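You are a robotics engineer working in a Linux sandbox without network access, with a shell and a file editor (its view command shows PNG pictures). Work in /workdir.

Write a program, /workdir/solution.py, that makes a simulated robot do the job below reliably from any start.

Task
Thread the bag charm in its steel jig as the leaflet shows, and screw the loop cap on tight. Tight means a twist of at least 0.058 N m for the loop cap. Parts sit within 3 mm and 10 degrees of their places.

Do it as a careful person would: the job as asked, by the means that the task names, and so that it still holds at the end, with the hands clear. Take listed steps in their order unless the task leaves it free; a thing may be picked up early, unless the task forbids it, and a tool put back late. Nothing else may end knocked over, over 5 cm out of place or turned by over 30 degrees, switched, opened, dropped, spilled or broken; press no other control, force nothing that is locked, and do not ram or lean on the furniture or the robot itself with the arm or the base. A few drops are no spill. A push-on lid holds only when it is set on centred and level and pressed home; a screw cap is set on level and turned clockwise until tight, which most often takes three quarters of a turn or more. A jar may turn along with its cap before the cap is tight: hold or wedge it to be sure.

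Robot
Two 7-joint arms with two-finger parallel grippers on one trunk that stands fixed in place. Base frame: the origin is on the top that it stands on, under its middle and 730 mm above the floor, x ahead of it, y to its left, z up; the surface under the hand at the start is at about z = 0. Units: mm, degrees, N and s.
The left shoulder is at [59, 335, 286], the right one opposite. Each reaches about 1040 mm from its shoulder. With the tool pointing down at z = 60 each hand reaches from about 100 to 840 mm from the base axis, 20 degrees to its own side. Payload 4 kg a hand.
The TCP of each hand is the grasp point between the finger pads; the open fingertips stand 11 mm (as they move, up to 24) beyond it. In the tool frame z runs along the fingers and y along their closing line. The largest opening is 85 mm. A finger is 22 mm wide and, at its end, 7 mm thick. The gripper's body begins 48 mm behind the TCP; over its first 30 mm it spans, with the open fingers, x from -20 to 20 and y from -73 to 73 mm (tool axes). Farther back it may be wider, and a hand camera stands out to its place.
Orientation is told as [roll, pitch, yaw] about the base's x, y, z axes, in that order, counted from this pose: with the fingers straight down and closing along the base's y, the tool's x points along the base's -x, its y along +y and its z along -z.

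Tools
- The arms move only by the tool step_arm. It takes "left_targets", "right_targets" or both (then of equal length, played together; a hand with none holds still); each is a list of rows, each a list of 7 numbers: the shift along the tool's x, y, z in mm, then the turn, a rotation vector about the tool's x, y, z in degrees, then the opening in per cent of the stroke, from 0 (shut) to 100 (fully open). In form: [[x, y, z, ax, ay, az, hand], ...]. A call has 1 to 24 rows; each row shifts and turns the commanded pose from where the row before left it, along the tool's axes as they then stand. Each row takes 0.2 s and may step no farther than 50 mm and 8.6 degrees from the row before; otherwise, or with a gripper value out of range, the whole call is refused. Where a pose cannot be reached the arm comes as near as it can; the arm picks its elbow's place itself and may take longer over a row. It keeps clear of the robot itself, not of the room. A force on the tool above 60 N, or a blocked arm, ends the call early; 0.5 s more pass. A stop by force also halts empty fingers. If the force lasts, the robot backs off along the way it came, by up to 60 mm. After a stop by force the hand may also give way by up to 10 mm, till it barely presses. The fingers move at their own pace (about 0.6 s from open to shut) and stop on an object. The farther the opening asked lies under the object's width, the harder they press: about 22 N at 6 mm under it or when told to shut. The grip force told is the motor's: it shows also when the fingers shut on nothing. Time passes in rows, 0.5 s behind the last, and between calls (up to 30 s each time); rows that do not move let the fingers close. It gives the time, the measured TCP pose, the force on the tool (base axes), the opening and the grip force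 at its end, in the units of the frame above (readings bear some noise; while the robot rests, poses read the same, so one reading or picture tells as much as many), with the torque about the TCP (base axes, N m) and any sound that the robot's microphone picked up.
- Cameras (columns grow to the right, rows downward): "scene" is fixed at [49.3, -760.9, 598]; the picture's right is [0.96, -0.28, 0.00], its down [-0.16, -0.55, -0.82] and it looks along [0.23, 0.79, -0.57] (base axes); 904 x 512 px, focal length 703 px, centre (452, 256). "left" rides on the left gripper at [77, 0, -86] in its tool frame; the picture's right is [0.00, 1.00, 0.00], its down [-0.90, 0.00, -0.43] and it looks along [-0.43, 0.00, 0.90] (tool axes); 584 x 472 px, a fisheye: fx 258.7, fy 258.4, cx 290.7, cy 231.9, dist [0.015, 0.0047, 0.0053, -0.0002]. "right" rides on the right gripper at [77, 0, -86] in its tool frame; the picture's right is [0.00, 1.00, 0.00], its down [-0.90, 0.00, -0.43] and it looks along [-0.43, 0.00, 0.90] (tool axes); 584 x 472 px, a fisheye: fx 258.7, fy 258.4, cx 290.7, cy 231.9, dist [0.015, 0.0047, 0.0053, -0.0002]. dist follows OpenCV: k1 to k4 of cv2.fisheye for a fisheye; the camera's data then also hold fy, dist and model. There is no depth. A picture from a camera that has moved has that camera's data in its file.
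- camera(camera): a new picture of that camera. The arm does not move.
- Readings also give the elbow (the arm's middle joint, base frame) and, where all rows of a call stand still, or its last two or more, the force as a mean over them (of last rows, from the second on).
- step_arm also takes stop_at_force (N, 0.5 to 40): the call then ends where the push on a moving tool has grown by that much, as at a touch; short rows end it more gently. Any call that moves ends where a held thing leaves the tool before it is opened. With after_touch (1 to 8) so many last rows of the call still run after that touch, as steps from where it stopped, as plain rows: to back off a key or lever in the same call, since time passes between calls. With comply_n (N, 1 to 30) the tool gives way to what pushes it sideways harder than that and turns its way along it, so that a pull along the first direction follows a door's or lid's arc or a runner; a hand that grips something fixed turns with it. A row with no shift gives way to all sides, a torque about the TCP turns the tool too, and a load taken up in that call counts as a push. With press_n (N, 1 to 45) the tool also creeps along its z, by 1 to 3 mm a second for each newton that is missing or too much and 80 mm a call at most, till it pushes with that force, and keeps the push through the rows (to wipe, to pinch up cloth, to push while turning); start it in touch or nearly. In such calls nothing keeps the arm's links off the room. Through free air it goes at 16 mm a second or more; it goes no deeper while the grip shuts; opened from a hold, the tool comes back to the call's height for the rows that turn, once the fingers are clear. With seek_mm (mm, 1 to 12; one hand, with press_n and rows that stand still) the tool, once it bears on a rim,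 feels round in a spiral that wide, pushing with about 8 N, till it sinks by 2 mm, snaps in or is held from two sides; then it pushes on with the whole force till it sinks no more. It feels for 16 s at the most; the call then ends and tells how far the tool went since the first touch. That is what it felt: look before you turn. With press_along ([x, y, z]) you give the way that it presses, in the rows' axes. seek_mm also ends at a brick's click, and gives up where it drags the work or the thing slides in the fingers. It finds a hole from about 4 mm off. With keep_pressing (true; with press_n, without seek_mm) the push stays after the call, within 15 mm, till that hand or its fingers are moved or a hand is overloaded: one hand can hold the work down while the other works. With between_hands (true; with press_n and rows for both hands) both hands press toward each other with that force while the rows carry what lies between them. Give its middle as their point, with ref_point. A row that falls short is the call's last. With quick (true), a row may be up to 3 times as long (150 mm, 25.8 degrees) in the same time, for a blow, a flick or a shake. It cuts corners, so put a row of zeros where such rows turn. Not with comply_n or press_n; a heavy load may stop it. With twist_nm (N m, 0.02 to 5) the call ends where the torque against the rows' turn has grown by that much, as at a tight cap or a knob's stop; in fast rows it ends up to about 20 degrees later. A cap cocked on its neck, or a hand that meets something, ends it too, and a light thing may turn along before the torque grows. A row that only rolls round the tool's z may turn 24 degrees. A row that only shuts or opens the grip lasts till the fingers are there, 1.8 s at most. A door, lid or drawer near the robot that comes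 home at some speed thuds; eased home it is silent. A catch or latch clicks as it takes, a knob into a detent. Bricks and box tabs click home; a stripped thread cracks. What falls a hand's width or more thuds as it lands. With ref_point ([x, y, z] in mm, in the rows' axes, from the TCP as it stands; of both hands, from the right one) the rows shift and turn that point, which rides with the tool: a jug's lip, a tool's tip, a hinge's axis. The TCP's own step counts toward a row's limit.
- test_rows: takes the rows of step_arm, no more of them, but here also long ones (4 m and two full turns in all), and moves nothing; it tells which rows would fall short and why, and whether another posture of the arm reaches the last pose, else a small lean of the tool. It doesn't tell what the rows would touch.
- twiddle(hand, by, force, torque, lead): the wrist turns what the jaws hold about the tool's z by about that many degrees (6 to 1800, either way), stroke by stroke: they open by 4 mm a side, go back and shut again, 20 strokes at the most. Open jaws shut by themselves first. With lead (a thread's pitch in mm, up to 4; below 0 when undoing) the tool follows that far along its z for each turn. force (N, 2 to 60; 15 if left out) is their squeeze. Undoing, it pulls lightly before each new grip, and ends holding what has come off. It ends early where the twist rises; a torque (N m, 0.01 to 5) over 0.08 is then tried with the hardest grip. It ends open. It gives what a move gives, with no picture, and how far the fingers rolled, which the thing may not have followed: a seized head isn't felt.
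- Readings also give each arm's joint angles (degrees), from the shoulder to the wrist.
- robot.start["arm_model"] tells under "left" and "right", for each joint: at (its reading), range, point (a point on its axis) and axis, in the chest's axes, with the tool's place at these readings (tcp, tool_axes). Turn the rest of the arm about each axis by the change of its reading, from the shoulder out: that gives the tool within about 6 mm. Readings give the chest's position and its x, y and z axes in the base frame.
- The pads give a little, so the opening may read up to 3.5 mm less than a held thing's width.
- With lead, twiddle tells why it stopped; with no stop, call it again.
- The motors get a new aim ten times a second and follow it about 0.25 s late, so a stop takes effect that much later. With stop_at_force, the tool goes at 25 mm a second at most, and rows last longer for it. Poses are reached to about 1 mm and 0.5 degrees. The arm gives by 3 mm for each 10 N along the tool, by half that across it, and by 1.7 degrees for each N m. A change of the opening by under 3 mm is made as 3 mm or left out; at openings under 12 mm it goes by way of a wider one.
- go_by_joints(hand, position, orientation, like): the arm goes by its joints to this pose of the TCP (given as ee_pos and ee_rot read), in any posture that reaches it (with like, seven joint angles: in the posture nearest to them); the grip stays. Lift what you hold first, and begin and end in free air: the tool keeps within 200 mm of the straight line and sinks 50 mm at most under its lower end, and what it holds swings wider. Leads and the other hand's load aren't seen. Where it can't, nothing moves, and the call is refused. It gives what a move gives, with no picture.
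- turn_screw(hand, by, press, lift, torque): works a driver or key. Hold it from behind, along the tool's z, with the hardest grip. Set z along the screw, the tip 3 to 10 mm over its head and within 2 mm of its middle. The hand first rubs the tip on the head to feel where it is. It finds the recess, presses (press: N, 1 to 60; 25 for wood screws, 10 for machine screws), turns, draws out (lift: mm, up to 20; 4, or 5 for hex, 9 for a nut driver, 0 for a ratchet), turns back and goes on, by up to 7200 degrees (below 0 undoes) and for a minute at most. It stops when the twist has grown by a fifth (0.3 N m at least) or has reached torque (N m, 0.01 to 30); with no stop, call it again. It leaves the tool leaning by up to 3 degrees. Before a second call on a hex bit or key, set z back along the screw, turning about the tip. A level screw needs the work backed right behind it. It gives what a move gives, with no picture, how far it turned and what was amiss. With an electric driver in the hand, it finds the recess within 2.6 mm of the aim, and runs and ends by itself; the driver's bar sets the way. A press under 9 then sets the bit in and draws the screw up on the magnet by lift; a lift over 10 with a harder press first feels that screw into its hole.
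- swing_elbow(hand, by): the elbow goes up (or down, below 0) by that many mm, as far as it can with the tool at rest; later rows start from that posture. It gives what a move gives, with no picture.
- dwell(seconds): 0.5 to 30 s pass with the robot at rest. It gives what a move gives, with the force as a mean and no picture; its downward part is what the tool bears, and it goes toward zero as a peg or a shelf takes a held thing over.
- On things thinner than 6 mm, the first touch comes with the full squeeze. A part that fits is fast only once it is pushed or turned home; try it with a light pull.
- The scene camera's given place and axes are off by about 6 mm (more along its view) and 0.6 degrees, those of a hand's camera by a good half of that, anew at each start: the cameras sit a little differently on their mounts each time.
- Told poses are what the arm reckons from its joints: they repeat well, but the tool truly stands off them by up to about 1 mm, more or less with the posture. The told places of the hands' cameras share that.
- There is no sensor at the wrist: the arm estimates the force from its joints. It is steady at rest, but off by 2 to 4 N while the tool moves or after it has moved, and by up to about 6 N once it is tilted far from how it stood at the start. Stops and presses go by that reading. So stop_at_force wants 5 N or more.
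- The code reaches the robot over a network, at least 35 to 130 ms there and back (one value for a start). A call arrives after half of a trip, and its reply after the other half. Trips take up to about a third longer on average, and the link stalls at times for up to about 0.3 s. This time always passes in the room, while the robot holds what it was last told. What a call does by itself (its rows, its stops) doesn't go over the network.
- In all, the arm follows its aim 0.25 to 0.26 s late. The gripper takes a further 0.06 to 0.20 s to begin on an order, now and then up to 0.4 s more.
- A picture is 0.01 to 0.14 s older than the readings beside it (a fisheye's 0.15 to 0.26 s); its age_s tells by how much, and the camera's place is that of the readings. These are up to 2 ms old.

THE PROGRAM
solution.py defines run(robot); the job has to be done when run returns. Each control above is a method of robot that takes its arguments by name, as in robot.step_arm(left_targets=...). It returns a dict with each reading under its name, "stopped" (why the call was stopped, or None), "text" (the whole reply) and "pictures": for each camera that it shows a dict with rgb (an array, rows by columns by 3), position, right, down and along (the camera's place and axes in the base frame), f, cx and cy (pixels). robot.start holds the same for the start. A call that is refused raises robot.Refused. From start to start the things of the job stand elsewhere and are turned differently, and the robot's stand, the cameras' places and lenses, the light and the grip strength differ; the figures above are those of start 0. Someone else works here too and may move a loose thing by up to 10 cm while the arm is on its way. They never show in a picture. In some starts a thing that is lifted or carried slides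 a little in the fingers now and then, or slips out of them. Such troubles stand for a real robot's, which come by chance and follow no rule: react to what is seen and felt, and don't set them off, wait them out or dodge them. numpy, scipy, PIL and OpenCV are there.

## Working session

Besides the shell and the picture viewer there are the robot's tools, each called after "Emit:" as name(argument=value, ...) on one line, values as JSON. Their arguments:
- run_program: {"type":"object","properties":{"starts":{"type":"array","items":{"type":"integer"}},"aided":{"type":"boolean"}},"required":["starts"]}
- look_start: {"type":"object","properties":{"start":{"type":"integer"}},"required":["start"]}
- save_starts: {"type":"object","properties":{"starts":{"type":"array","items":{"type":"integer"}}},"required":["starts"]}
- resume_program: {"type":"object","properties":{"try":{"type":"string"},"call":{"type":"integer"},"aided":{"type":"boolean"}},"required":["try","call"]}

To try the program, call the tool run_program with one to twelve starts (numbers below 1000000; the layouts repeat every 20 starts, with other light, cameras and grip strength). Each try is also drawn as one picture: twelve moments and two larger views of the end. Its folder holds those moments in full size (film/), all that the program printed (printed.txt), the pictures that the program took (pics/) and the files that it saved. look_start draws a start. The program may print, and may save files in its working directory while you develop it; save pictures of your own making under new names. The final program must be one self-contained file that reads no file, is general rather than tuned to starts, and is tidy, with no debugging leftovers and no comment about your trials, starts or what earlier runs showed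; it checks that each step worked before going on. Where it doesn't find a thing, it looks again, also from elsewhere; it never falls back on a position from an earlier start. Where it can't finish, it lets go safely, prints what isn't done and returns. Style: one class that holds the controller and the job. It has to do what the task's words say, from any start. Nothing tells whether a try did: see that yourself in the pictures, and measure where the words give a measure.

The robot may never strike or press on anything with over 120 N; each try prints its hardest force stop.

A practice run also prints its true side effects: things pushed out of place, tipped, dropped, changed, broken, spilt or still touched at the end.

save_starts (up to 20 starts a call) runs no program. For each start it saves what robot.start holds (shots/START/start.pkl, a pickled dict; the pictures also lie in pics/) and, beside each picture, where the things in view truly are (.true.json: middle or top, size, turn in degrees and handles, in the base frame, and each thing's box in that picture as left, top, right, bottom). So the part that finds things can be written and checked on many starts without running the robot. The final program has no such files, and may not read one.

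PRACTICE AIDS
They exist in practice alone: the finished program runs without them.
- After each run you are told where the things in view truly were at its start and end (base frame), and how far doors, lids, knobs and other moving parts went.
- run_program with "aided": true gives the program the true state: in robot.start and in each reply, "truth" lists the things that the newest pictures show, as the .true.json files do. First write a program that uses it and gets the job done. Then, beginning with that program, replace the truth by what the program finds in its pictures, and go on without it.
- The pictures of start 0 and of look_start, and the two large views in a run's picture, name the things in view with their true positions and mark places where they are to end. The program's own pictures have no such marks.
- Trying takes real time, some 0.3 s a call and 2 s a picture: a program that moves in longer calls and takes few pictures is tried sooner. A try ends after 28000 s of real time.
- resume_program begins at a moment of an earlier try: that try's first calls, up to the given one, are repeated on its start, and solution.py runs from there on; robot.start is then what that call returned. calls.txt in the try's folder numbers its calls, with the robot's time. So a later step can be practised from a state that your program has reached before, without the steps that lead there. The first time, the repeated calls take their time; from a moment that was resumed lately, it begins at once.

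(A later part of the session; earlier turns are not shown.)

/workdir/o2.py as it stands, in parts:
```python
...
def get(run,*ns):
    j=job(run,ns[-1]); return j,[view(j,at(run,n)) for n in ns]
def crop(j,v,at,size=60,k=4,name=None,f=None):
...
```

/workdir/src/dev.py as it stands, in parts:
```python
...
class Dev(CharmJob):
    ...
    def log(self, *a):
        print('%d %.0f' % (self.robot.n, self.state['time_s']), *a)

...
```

View /workdir/v.png

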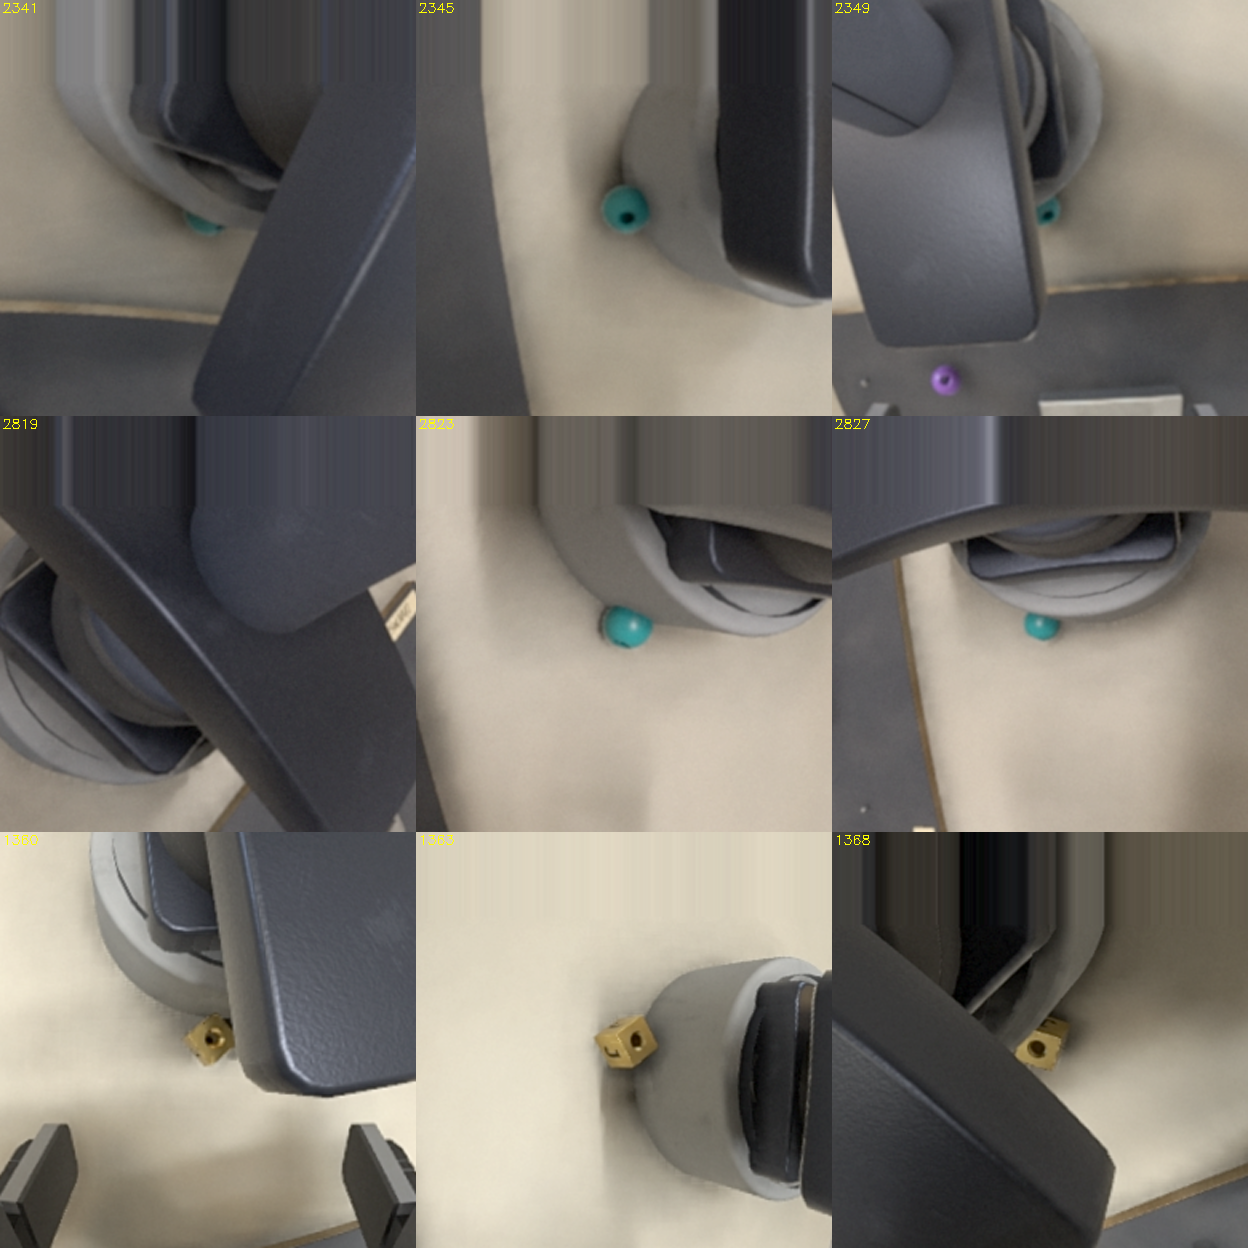

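```bash
cd /workdir; sed -n '/== alum/,/== copper/p' runs/042_start54/log.txt | sed 's/  */ /g; s/\[ /[/g' | grep -v "fit pink\|shows locate True\|bar tip\|REFUSED\|SLOW" | cut -c1-170 | head -48; cat > q.py <<'E'
from o2 import *
import re
ims=[]
for s in (54,68):
    run=f'042_start{s}'; L=open(f'runs/{run}/log.txt').read().splitlines()
    for a,b in zip(L,L[1:]):
        if 'no longer lies' in b:
            n=int(a.split()[0]); j,(v,)=get(run,n); ims.append(crop(j,v,np.array(v.T['aluminium cube']['centre']),80,3))
ims=(ims+[ims[0]*0]*12)[:12]
cv2.imwrite('v.png',np.vstack([np.hstack(ims[:6]),np.hstack(ims[6:])]))
E
python3 q.py
```

```text
95 207 == aluminium cube
108 235 fit aluminium cube [100, 104, 108] [52.8 112.1 7. ] m 1.29 tilt 0 yaw 72 err [0.8 0.1 0. ] T yaw 73 tilt 0
108 235 plan inf 0.2s
110 247 plan 0.3 right seat [0. 0. 18.5] z [0. 0. -1.] gap 30.0 0.2s
115 255 hover [52.5 111.6 7. ] m 1.85 tilt 0 yaw 72 err [0.5 -0.4 0. ] T yaw 73 tilt 0
124 269 SETDOWN PLACED [20. 9. 29.] 16
aluminium cube: placed
165 362 fit aluminium cube [157, 161, 165] [247.1 66.4 16. ] m 1.38 tilt 0 yaw -178 err [0.1 0.4 0. ] T yaw -88 tilt 90
165 362 plan 1.7 left seat [3.4 0. 20.4] z [-0.3 -0. -1. ] gap 30.0 0.2s
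166 371 plan 1.4 right seat [3.4 0. 20.4] z [-0.3 -0. -1. ] gap 30.0 0.2s
171 379 hover [246.3 66. 16. ] m 1.39 tilt 0 yaw -178 err [-0.7 -0. 0. ] T yaw -88 tilt 90
183 398 held [2.9 0. 20.3] -> [2.3 0. 19.9] turn [-0. 0.5 0. ] m 1.35 true [2.9 -0.1 20. ] T yaw 90 tilt 90
194 411 held [2.3 0. 20.2] -> [2.6 0. 20.4] turn [0. 0.6 -0. ] m 1.40 true [3.9 0.4 20.8] T yaw 90 tilt 90
214 437 held [2.6 0. 20.1] -> [2.8 0. 20.3] turn [-0. 0.2 0. ] m 1.36 true [2.8 0.2 20.4] T yaw 89 tilt 90
251 488 pecks [0.1 0.5 0.3] [-0.2 0.5 -0.1] [0.4 0. -0.2] [-0.9 -0.4 0.1] [2.2 0.1 -0.1] [-0.2 0.7 -0.4] [-0.1 0.4 0.3] [1.1 0.1 -0.1] [-0.8 -1.2 -0.2] [-1.7 0.4 0.2] [1.
260 509 SETDOWN (array([275., 2., 16.]), 'T yaw -150 tilt 90') [-0.1 -0.1 -1. ]
aluminium cube: it does not go in
297 594 fit aluminium cube [291, 294, 297] [274.9 2. 16. ] m 1.50 tilt 90 yaw 90 err [-0.1 0. 0. ] T yaw -150 tilt 90
297 594 plan 19.4 left seat [1.6 0. 19.6] z [0.1 0.1 -1. ] gap 30.0 0.7s
298 601 plan 19.3 left seat [1.6 0. 19.6] z [0.1 0.1 -1. ] gap 30.0 1.6s
302 609 hover [275.5 2.3 16. ] m 1.43 tilt 90 yaw 91 err [0.5 0.3 0. ] T yaw -150 tilt 90
314 632 SETDOWN (array([274., -35., 16.]), 'T yaw 0 tilt 90') [-0.1 -0.1 -1. ]
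326 660 fit aluminium cube [318, 322, 326] [273.3 -34.7 16. ] m 1.66 tilt 90 yaw -91 err [-0.7 0.3 0. ] T yaw 0 tilt 90
326 660 plan 19.6 right seat [0. 0. 18.5] z [-0. -0. -1.] gap 30.0 1.2s
327 668 plan 6.1 left seat [7.1 0. 20.1] z [-0. 0.7 -0.7] gap 30.0 0.2s
331 674 hover [273.4 -30.4 16. ] m 0.58 tilt 90 yaw -91 err [-0.6 4.6 0. ] T yaw 0 tilt 90
aluminium cube: it no longer lies where it was seen
374 778 fit aluminium cube [366, 370, 374] [273.6 -34.6 16. ] m 1.67 tilt 90 yaw -43 err [-0.4 0.4 0. ] T yaw 0 tilt 90
374 778 plan 20.3 right seat [1.6 0. 19.6] z [-0.1 -0. -1. ] gap 30.0 1.3s
375 785 plan 6.4 left seat [7.1 0. 20.1] z [-0. 0.7 -0.7] gap 20.0 0.2s
385 810 NUDGE [273.6 -34.6 16. ] (array([248., -64., 16.]), 'T yaw -3 tilt 90')
396 832 fit aluminium cube [389, 392, 396] [247.6 -64.2 16. ] m 1.64 tilt 90 yaw -94 err [-0.4 -0.2 0. ] T yaw -3 tilt 90
396 832 plan 21.5 right seat [0. 0. 18.5] z [0. 0. -1.] gap 30.0 1.1s
398 839 plan 8.4 left seat [7.1 0. 20.1] z [0. 0.7 -0.7] gap 20.0 0.2s
403 847 hover [247.8 -61.1 16. ] m 0.51 tilt 90 yaw -94 err [-0.2 2.9 0. ] T yaw -3 tilt 90
aluminium cube: it no longer lies where it was seen
445 947 fit aluminium cube [438, 441, 445] [247.7 -64.3 16. ] m 1.58 tilt 90 yaw 23 err [-0.3 -0.3 0. ] T yaw -3 tilt 90
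445 947 plan 20.7 right seat [0. 0. 18.5] z [0. 0. -1.] gap 30.0 1.0s
447 954 plan 10.7 left seat [8.2 0. 21.2] z [0. 0.7 -0.7] gap 20.0 0.3s
452 962 hover [247.5 -61.7 16. ] m 0.62 tilt 90 yaw 23 err [-0.5 2.3 0. ] T yaw -3 tilt 90
aluminium cube: it no longer lies where it was seen
494 1062 fit aluminium cube [487, 490, 494] [247.7 -64.1 16. ] m 1.59 tilt 90 yaw 179 err [-0.3 -0.1 0. ] T yaw -3 tilt 90
494 1062 plan 21.1 right seat [0. 0. 18.5] z [0. 0. -1.] gap 30.0 1.0s
496 1070 plan 9.7 left seat [8.2 0. 21.2] z [0. 0.7 -0.7] gap 20.0 0.2s
501 1078 hover [247.5 -61.5 16. ] m 0.50 tilt 90 yaw 178 err [-0.5 2.5 0. ] T yaw -3 tilt 90
aluminium cube: it no longer lies where it was seen
543 1177 fit aluminium cube [536, 540, 543] [248.3 -64.3 16. ] m 1.56 tilt 89 yaw 176 err [0.3 -0.3 0. ] T yaw -3 tilt 90
543 1177 plan 21.3 right seat [3.4 0. 20.4] z [-0.3 0. -1. ] gap 30.0 0.6s
```

View /workdir/v.png

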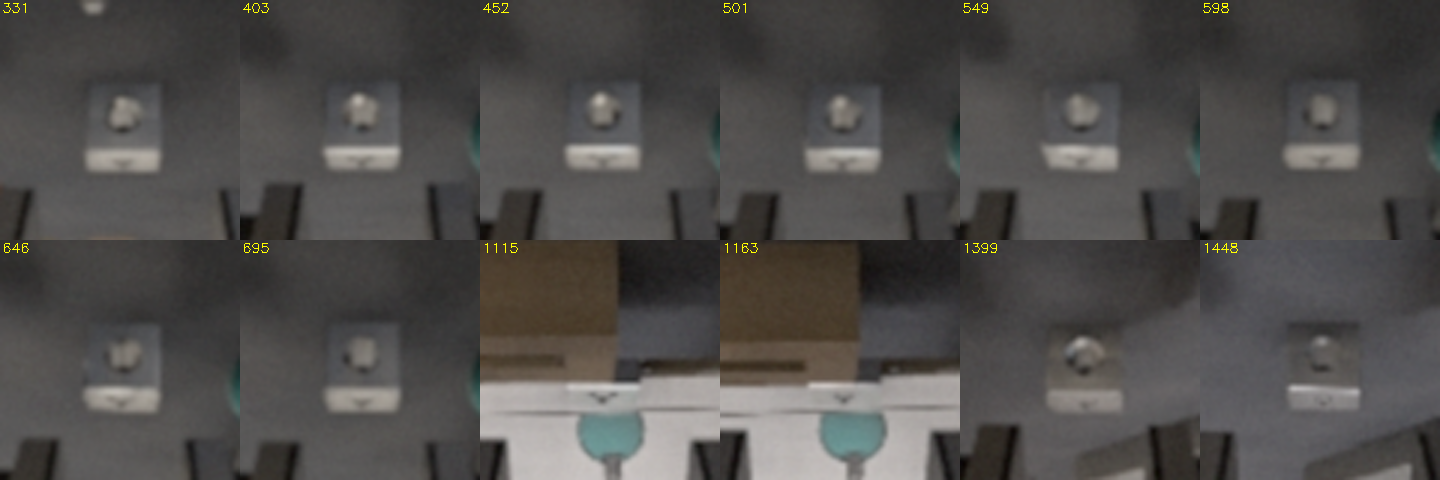

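```bash
cd /workdir && ls && wc -l src/*.py && cat src/00_head.py
```

```text
__pycache__
_off.py
a0.txt
a1.txt
al.py
base.py
cal.pkl
cam.py
e1.py
ed.py
fake.py
fin.py
final.py
good_041.py
hb.py
hs.py
jw.py
kn.py
lf1.py
lf2.py
lf3.py
lf4.py
lf5.py
m1.py
m2.py
mk.sh
mk_exp.py
mk_exp.sh
nz.py
o2.py
off.py
pics
q.py
rc.py
rep.py
rg.py
runs
sd.py
sd2.py
sh.py
short.py
shots
sl.py
smoke.py
solution.py
src
src_018
src_022
src_026
src_034
src_039
src_041
start0
stat.py.txt
t1.py
t2.py
t3.py
t_avg.py
t_b.py
t_bar2.py
t_bf.py
t_cal.py
t_cal2.py
t_cal3.py
t_conf.py
t_fit.py
t_held2.py
t_hold.py
t_nudge.py
t_plan.py
t_rod.py
t_seq.py
t_spot.py
t_tag.py
t_tmp.py
t_way.py
tb.py
tr.py
v
v.png
w26.py
ways.py
   115 src/00_head.py
   308 src/10_motion.py
   120 src/20_sight.py
   195 src/21_fit.py
   181 src/22_find.py
   184 src/30_plan.py
   462 src/40_job.py
     4 src/50_run.py
   148 src/aided.py
     1 src/am.py
   143 src/dev.py
     9 src/dev_init.py
    15 src/drop.py
    16 src/hold.py
    24 src/stress.py
  1925 total
"""Threads the bag charm in its jig and screws the loop cap on. Units: mm, degrees, N."""
from collections import namedtuple
from contextlib import suppress
from functools import partial
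from itertools import product
from types import SimpleNamespace as Record

import cv2
import numpy as np
from scipy import ndimage
from scipy.sparse.csgraph import dijkstra
from scipy.spatial.distance import cdist
from scipy.spatial.transform import Rotation

HANDS = ("right", "left")
SIDE = {"left": 1.0, "right": -1.0}
X, Y, Z = np.eye(3)
DOWN = np.diag([-1.0, 1.0, -1.0])

# The gripper in its tool frame: the widest opening, the pads' far end and half width, the body's front, the camera.
STROKE, PAD_END, PAD_HALF, PALM = 85.0, 24.0, 11.0, -48.0
LENS = np.array([77.0, 0.0, -86.0])
EMPTY = np.zeros((0, 4))

# The work board (half length, half width, height) and what is fitted to it, in the board's frame.
BOARD = np.array([110.0, 190.0, 9.0])
JIG_AT, HOLDER_AT = np.array([-20.0, 0.0, 0.0]), np.array([72.0, 125.0, 0.0])
PINS = [(x, y) for x in (-62.0, 0.0) for y in (-155.0, -95.0, 95.0, 155.0)] + [(72.0, -125.0)]
PLATE_TOP, JIG_TOP, SLOT_FLOOR = 19.0, 37.0, 21.0
LEAFLET_LEAN = 30.0

# The bar, measured from its foot.
BAR_LENGTH, COLLAR_TOP = 127.0, 36.0

# The cap: the TCP's height for a grip on its body and on its loop, its thread's pitch, the twist that is tight (N m),
# and the yaw to set it on with, so that its loop ends about in line with the bar's tag.
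CAP_GRIP, LOOP_GRIP, PITCH, TIGHT, LOOP_YAW = 168.0, 179.0, 0.7, 0.058, 155.0

# Planning costs: laying a part down to take it anew, and a grasp that is only good for dragging.
DETOUR, SHAKY = 9.0, 200.0

# Hues as log(red / green), log(green / blue) against the table's.
HUES = {"wood": (0.18, 0.25), "aluminium": (-0.02, -0.07), "copper": (0.43, 0.32), "brass": (0.14, 0.49),
        "pink": (0.41, -0.24), "teal": (-1.06, -0.1), "purple": (0.35, -0.8)}

# The parts in the leaflet's order. A part's frame has z along the bar. Its bulk lies that far up from its middle,
# contrast tells how plainly its outline shows, and a reversible part may go on either way up.
BAR, CAP = "charm bar", "loop cap"
Part = namedtuple("Part", "shape colour width height bulk contrast reversible letter", defaults=[0, 1, False, None])
PARTS = {
    BAR: Part("bar", "brass", 3.2, BAR_LENGTH, bulk=-48.0, contrast=0.7),
    "wooden bead": Part("ball", "wood", 18.0, 16.0, reversible=True),
    "aluminium cube": Part("cube", "aluminium", 14.0, 14.0, letter="Y"),
    "copper cube": Part("cube", "copper", 14.0, 14.0, reversible=True, letter="O"),
    "brass cube": Part("cube", "brass", 14.0, 14.0, letter="J"),
    "pink bead": Part("disc", "pink", 20.0, 10.0, reversible=True),
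    "teal bead": Part("ball", "teal", 17.0, 15.0, reversible=True),
    CAP: Part("cap", "brass", 14.0, 14.0, bulk=3.0),
}
LOOK_ALIKES = {BAR: ["brass cube", CAP], "aluminium cube": ["pink bead"], "brass cube": [CAP], CAP: ["brass cube"]}
LETTERS = {
    "Y": [[(0, -3.7), (0, -2), (0, -0.3), (1.25, 1.6), (2.5, 3.5)], [(0, -0.3), (-1.25, 1.6), (-2.5, 3.5)]],
    "O": [[(2.9 * np.cos(angle), 3.3 * np.sin(angle)) for angle in np.linspace(0, 2 * np.pi, 11)]],
    "J": [[(-0.6, 3.1), (1.5, 3.1), (1.5, 0.5), (1.5, -2.1), (0.7, -3.2), (-1.1, -3.2), (-2.2, -1.9)]],
}


class Failed(Exception):
    """A step that did not work."""


class OutOfReach(Failed):
    """A pose that an arm cannot take, or has no clear way to."""


class Lost(Exception):
    """A thing that cannot be found."""


def unit(v):
    v = np.asarray(v, float)
    return v / (np.linalg.norm(v, axis=-1, keepdims=True) + 1e-12)


def turn(axis, angle):
    """Rotation matrices about an axis, for one angle or many."""
    return Rotation.from_rotvec(np.multiply.outer(angle, axis), degrees=True).as_matrix()


def heading(v):
    return np.degrees(np.arctan2(v[..., 1], v[..., 0]))


def frame(z, near_x):
    """Axes (as columns) with the given z, and x as near as can be to near_x."""
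    z = unit(z)
    y = unit(np.cross(z, near_x))
    return np.stack([np.cross(y, z), y, np.broadcast_to(z, y.shape)], -1)


class CharmJob:
    """Finds each part with the hand cameras, threads it by sight and touch, and tightens the cap."""

    def __init__(self, robot):
        self.robot, self.state = robot, robot.start
        self.random = np.random.default_rng(0)
        self.read_arms()
        self.aim = {hand: self.pose(hand) for hand in HANDS}
        self.opening = dict.fromkeys(HANDS, STROKE)
        self.load = dict.fromkeys(HANDS, EMPTY)
        self.lens = dict.fromkeys(HANDS, np.zeros(6))
        self.trail = dict.fromkeys(HANDS, ())
        self.equations, self.table_hue, self.last_seen, self.done = {}, {}, {}, []
        self.board = self.jig = self.bar = self.leaflet = self.map = None
```

```bash
cd /workdir && cat src/30_plan.py
```

```text
    # ------------------------------------------------------------------ planning grasps

    def floor(self, pos):
        """The height of what a part at this place lies on."""
        on_board = (abs((pos - self.board.pos) @ self.board.axes)[..., :2] < BOARD[:2]).all(-1)
        on_plate = (abs((pos - self.jig.pos) @ self.jig.axes)[..., :2] < (30, 40)).all(-1)
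        return np.where(on_plate, PLATE_TOP, np.where(on_board, BOARD[2], 0.0))

    def clutter(self, name=None, thing=None):
        """The places of all loose parts on the map, but for the given one."""
        places = np.array([spot.pos for colour in HUES for spot in self.spots(colour) if spot.mark > 0.2] + [-1000 * Z])
        return places[cdist(places, thing.pos + self.spine(name) @ thing.axes.T).min(1) > 13] if thing else places

    def closing_lines(self, part, thing):
        """The lines along which the fingers can close on a part, each with the part's width there."""
        axis = thing.axes[:, 2]
        if part.shape == "cube":
            lines = [sign * thing.axes[:, i] for i in (0, 1) for sign in (1, -1) if abs(thing.axes[2, i]) < 0.75]
        elif abs(axis[2]) > 0.97:
            lines = (thing.axes @ turn(Z, np.arange(0, 360, 15.0)))[:, :, 0]
        else:
            lines = turn(axis, np.array([0, 180, 20, -20, 160, 200.0])) @ unit(np.cross(axis, Z))
        by_its_ends = part.shape not in ("cap", "bar") and abs(axis[2]) < 0.5
        return [(line, part.width) for line in lines] + [(axis, part.height), (-axis, part.height)] * int(by_its_ends)

    def grasps(self, name, thing):
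        """The ways to take a part with the fingers clear of all else; seat is the part's place in the tool."""
        part, found = PARTS[name], []
        rise = min(thing.pos[2] - self.floor(thing.pos), 9.0) - 1.5
        for line, width in self.closing_lines(part, thing):
            plumb = unit(line * line[2] - Z)
            for pitch in (0.0, 7.0, -7.0, 15.0, -15.0, 30.0, -30.0, 45.0, -45.0, 55.0, -55.0):
                axes = frame(plumb, np.cross(line, plumb)) @ turn(Y, pitch)
                sin, cos = np.sin(np.radians(abs(pitch))), np.cos(np.radians(pitch))
                for less, aside, spare in product((0.0, 1.5, 3.0), (0.0, 7.0, 17.0 if pitch else -7.0), (16.0, 6.0)):
                    inward = 6 * max(1 - abs(pitch) / 45, 0) + aside
                    depth = (rise - less - inward * sin) / (sin + cos)
                    across = (PAD_HALF - depth - inward) * -np.sign(axes[2, 0]) if pitch else aside
                    seat = np.array([across, 0.0, PAD_END - depth])
                    cost = abs(pitch) / 20 + less / 1.5 + abs(aside) / 7 + (16 - spare) / 8 + 6 * abs(line[2])
                    if depth < (2.5 if part.shape == "ball" else 1.0) or pitch and aside:
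                        cost += SHAKY + 3 * (8 - depth)
                    if cost < SHAKY or abs(pitch) > 20 and depth > -7:
                        found.append(Record(pos=thing.pos - axes @ seat, axes=axes, seat=seat, cost=cost,
                                            width=width, gap=width + spare))
        balls = {(width, gap): np.concatenate([self.finger_balls(gap + 1), self.finger_balls(width)])
                 for width, gap in {(grasp.width, grasp.gap) for grasp in found}}
        swept = np.concatenate([self.carried(balls[grasp.width, grasp.gap], grasp.pos, grasp.axes) for grasp in found])
        room = self.clearance(HANDS[0], swept)[:, :-1].min(1)
        loose = np.min([(np.linalg.norm(swept[..., :3] - place, axis=2) - swept[..., 3]).min(1)
                        for place in self.clutter(name, thing)], 0)
        for grasp, distance in zip(found, loose):
            grasp.cost += max(15 - distance, 0) ** 2 / 4
        return [grasp for grasp, free in zip(found, room) if free > 1.1]

    def seat_on_bar(self, name):
        """Where the next part's middle belongs."""
        return self.jig.pos + Z * (SLOT_FLOOR + self.filled() * (name != BAR) + PARTS[name].height / 2)

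    def best_delivery(self, hand, name, held):
        """The cost and tool axes of the best way down the bar for a part with this pose in the tool."""
        part = PARTS[name]
        yaws = np.arange(0, 360, {"cube": 90.0, "bar": 180.0}.get(part.shape, 10.0))
        goals = self.jig.axes @ turn(Z, yaws)
        cost = {CAP: (((yaws - LOOP_YAW + 90) % 180 - 90) / 10) ** 2, BAR: yaws / 45}.get(name, 0 * yaws)
        if part.reversible:
            goals, cost = np.concatenate([goals, goals @ DOWN]), np.tile(cost, 2)
        axes = goals @ held.axes.T
        cost = np.minimum(cost, 1.5 * DETOUR) + (np.degrees(np.arccos(np.clip(-axes[:, 2, 2], -1, 1))) / 35) ** 2
        cost += 4 * np.maximum(0.7 - axes[:, 2] @ unit(LENS - held.pos), 0)
        axes, cost = axes[axes[:, 2, 2] < -0.3], cost[axes[:, 2, 2] < -0.3]
        if not len(axes):
            return np.inf, None
        above, aside = self.jig.pos + (SLOT_FLOOR + BAR_LENGTH + 35) * Z, 45 * axes[:, :, 1]
        behind = above - 30 * axes[:, :, 2] * (1, 1, 0) * (1 - axes[:, 2, 2:] ** 2)
        low, high, *sights = (self.rate_poses(hand, place - axes @ held.pos, axes, part.width + 16, with_bar=False)
                              for place in (self.seat_on_bar(name), above, behind + aside, behind - aside))
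        cost += (low + high + np.min(sights, 0) + np.isinf(sights).any(0) * 3) / 3
        return cost.min(), axes[cost.argmin()]

    def plan_pick(self, name, thing, hands, whim):
        """The grasp that is best for taking a part and then threading it, or laying it down for a better grasp;
        whim varies the choice."""
        grasps, plans = self.grasps(name, thing), []
        pos, axes = np.array([grasp.pos for grasp in grasps]), np.array([grasp.axes for grasp in grasps])
        for hand in hands if grasps else ():
            reach = np.max([self.rate_poses(hand, place, axes, PARTS[name].width + 16, fingers=False)
                            for place in (pos, pos - 35 * axes[:, :, 2], pos + 25 * Z)], axis=0)
            plans += [Record(**{**vars(grasp), "cost": grasp.cost + cost + whim * self.random.random()}, hand=hand)
                      for grasp, cost in zip(grasps, reach)]
        best, known = Record(cost=np.inf), {}
        for onward, least in ((self.best_delivery, 0), (partial(self.best_set_down, near=thing.pos), DETOUR)):
            for plan in sorted(plans, key=lambda plan: plan.cost):
                if plan.cost + least >= best.cost:
                    break
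                held = Record(pos=plan.seat, axes=plan.axes.T @ thing.axes)
                key = (least, plan.hand, *np.round(held.axes[:, 2] * (6 if least else 12)))
                if key not in known:
                    known[key] = onward(plan.hand, name, held)[0]
                if plan.cost + known[key] < best.cost:
                    best = Record(**{**vars(plan), "cost": plan.cost + known[key]})
        return best

    def free_places(self, near):
        """Places with much room round them, on the table or on the board, the nearest first."""
        places = self.map.grid[::18, ::18].reshape(-1, 3)
        local = abs((places - self.board.pos) @ self.board.axes)[:, :2]
        free = (abs((local - BOARD[:2]).max(1)) > 32) & (local < (200, 290)).all(1)
        free &= self.distances(places + 50 * Z, self.obstacles(True)).min(1) > 49
        free &= cdist(places, self.clutter()).min(1) > 50
        return sorted(places[free], key=lambda place: np.linalg.norm(place - near))

    def best_set_down(self, hand, name, held, near):
        """The cost of laying a held part on a free place, upright or else handy for the next grasp, and some tool
        poses for it, the best first."""
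        part, places, options = PARTS[name], self.free_places(near), []
        tips, yaws = self.finger_balls(part.width), np.arange(0, 90 if part.shape == "cube" else 360, 30.0)
        for way_up, yawed in product(np.unique(self.ways_up(part), axis=0), turn(Z, yaws)):
            goal = yawed @ way_up
            axes, top = goal @ held.axes.T, goal[:, 2] * (-1 if part.reversible and goal[2, 2] < -0.5 else 1)
            if axes[2, 2] < -0.42:
                rest = (part.height if abs(top[2]) > 0.5 else max(part.width, 12)) / 2 + 0.5
                drop = max((tips[:, 3] - (tips[:, :3] - held.pos) @ axes[2]).max() + 1 - rest, 0)
                steps = 2 if abs(top[2]) < 0.5 else 1 if top[2] > 0 and name != BAR else 4
                cost = steps * DETOUR + 3 * (1 + axes[2, 2]) + drop / 5
                side = top if abs(top[2]) < 0.5 else goal[:, 0]
                again = frame(-Z - side * (top[2] < 0.5), side)
                options += [(place + (rest + drop) * Z, axes, again, cost + rank / 15)
                            for rank, place in enumerate(places[:24] + places[24::3])]
        if not options:
            return np.inf, []
        middles, axes, again, cost = map(np.array, zip(*options))
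        pos, clutter = middles - axes @ held.pos, self.clutter()
        cost += np.max([self.rate_poses(hand, place, axes, part.width + 16, fingers=False)
                        for place in (pos, pos - 35 * axes[:, :, 2], pos + 25 * Z)], axis=0)
        regrasps = [self.rate_poses(hand, middles - 20 * again[:, :, 2], again @ turn(Z, roll), 30, fingers=False)
                    for roll in (0.0, 180.0)]
        cost += np.minimum(np.minimum(*regrasps), DETOUR) + self.random.random(len(cost)) / 2
        for point in self.spine(name):
            places = middles + axes @ held.axes @ point
            crowded = cdist(places, clutter).min(1) < 28
            crowded |= self.distances(places + 20 * Z, self.obstacles(True)).min(1) < 24
            cost += DETOUR * (crowded | (self.floor(places) != self.floor(middles)))
        return cost.min(), [(pos[i], axes[i]) for i in np.argsort(cost)[:30:3] if np.isfinite(cost[i])]

    def room_beside(self, points, floor):
        """How far points are from all that stands higher than a floor."""
        stands = [high[2] > floor for *_, high in self.obstacles(True)] + [True, True, False]
        balls = np.insert(np.reshape(points, (-1, 1, 3)), 3, 0, axis=2)
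        return self.clearance(HANDS[0], balls)[:, stands].min(1)

    def plan_nudge(self, name, thing, whim):
        """The stroke of shut fingertips that best pushes a part out of a tight spot."""
        floor, middle = self.floor(thing.pos), self.bulk(name, thing) * (1, 1, 0)
        top, tips = 2 * thing.pos[2] - floor, self.finger_balls(3)
        leans, cants, rolls, heights, asides = np.transpose(list(product(
            (0, 20, -12, -25, -45), (0, 25, -25, 50, -50), (0, 180), (floor + 2, top - 3.7, top - 2.7), (0, 7, -7))))
        tilts = turn(X, -leans) @ turn(Y, cants) @ turn(Z, rolls) @ DOWN
        ends = heights + abs(tilts[:, 2, :2]) @ (PAD_HALF, 8.5)
        offsets = np.outer(asides, X) - 24 * Y + np.outer(ends, Z) - PAD_END * tilts[:, :, 2]
        bites = top - ends - asides * np.sin(np.radians(cants))
        awkward = (leans / 20) ** 2 + (cants / 20) ** 2 + abs(asides) / 3 + np.maximum(8 - bites, 0) ** 2 / 3
        clutter, strokes = self.clutter(name, thing), [Record(cost=np.inf)]
        for yawed in turn(Z, np.arange(0, 360, 15.0)):
            way, axes, starts = yawed[:, 1], yawed @ tilts, middle + offsets @ yawed.T
            path = middle + np.outer(np.linspace(0, 28, 8), way) + (floor + 4) * Z
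            *room, overhead = self.room_beside([*path, path[-1] + 80 * Z], floor)
            if min(room) < min(room[0] - 0.5, 12):
                continue
            cost = awkward + max(26 - cdist(np.vstack([path, path - 22 * way]), clutter).min(), 0)
            cost += 6 * (self.floor(path[-1] + 12 * way) != floor) - min(room[-1], 30) / 3 - min(overhead, 110) / 10
            cost += max(np.linalg.norm(path[-1] - self.board.pos) - 220, 0) / 6 + (1 + 4 * whim) * self.random.random()
            swept = self.carried(tips, starts, axes)[..., :3]
            free = np.min([self.room_beside(swept + along * way, floor).reshape(len(axes), -1)
                           for along in np.linspace(0, 38, 6)], axis=(0, 2))
            cost += 3 * np.maximum(2.5 - free, 0)
            for hand in HANDS:
                good = np.flatnonzero((free > 0.8) & (bites > -1))
                reach = np.max([self.rate_poses(hand, starts[good] + by, axes[good], 3, fingers=False)
                                for by in (0, 38 * way, 30 * Z)], axis=0)
                strokes += [Record(hand=hand, pos=starts[i], axes=axes[i], way=38 * way, cost=total)
                            for i, total in zip(good, cost[good] + reach)]
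        return min(strokes, key=lambda stroke: stroke.cost)
```

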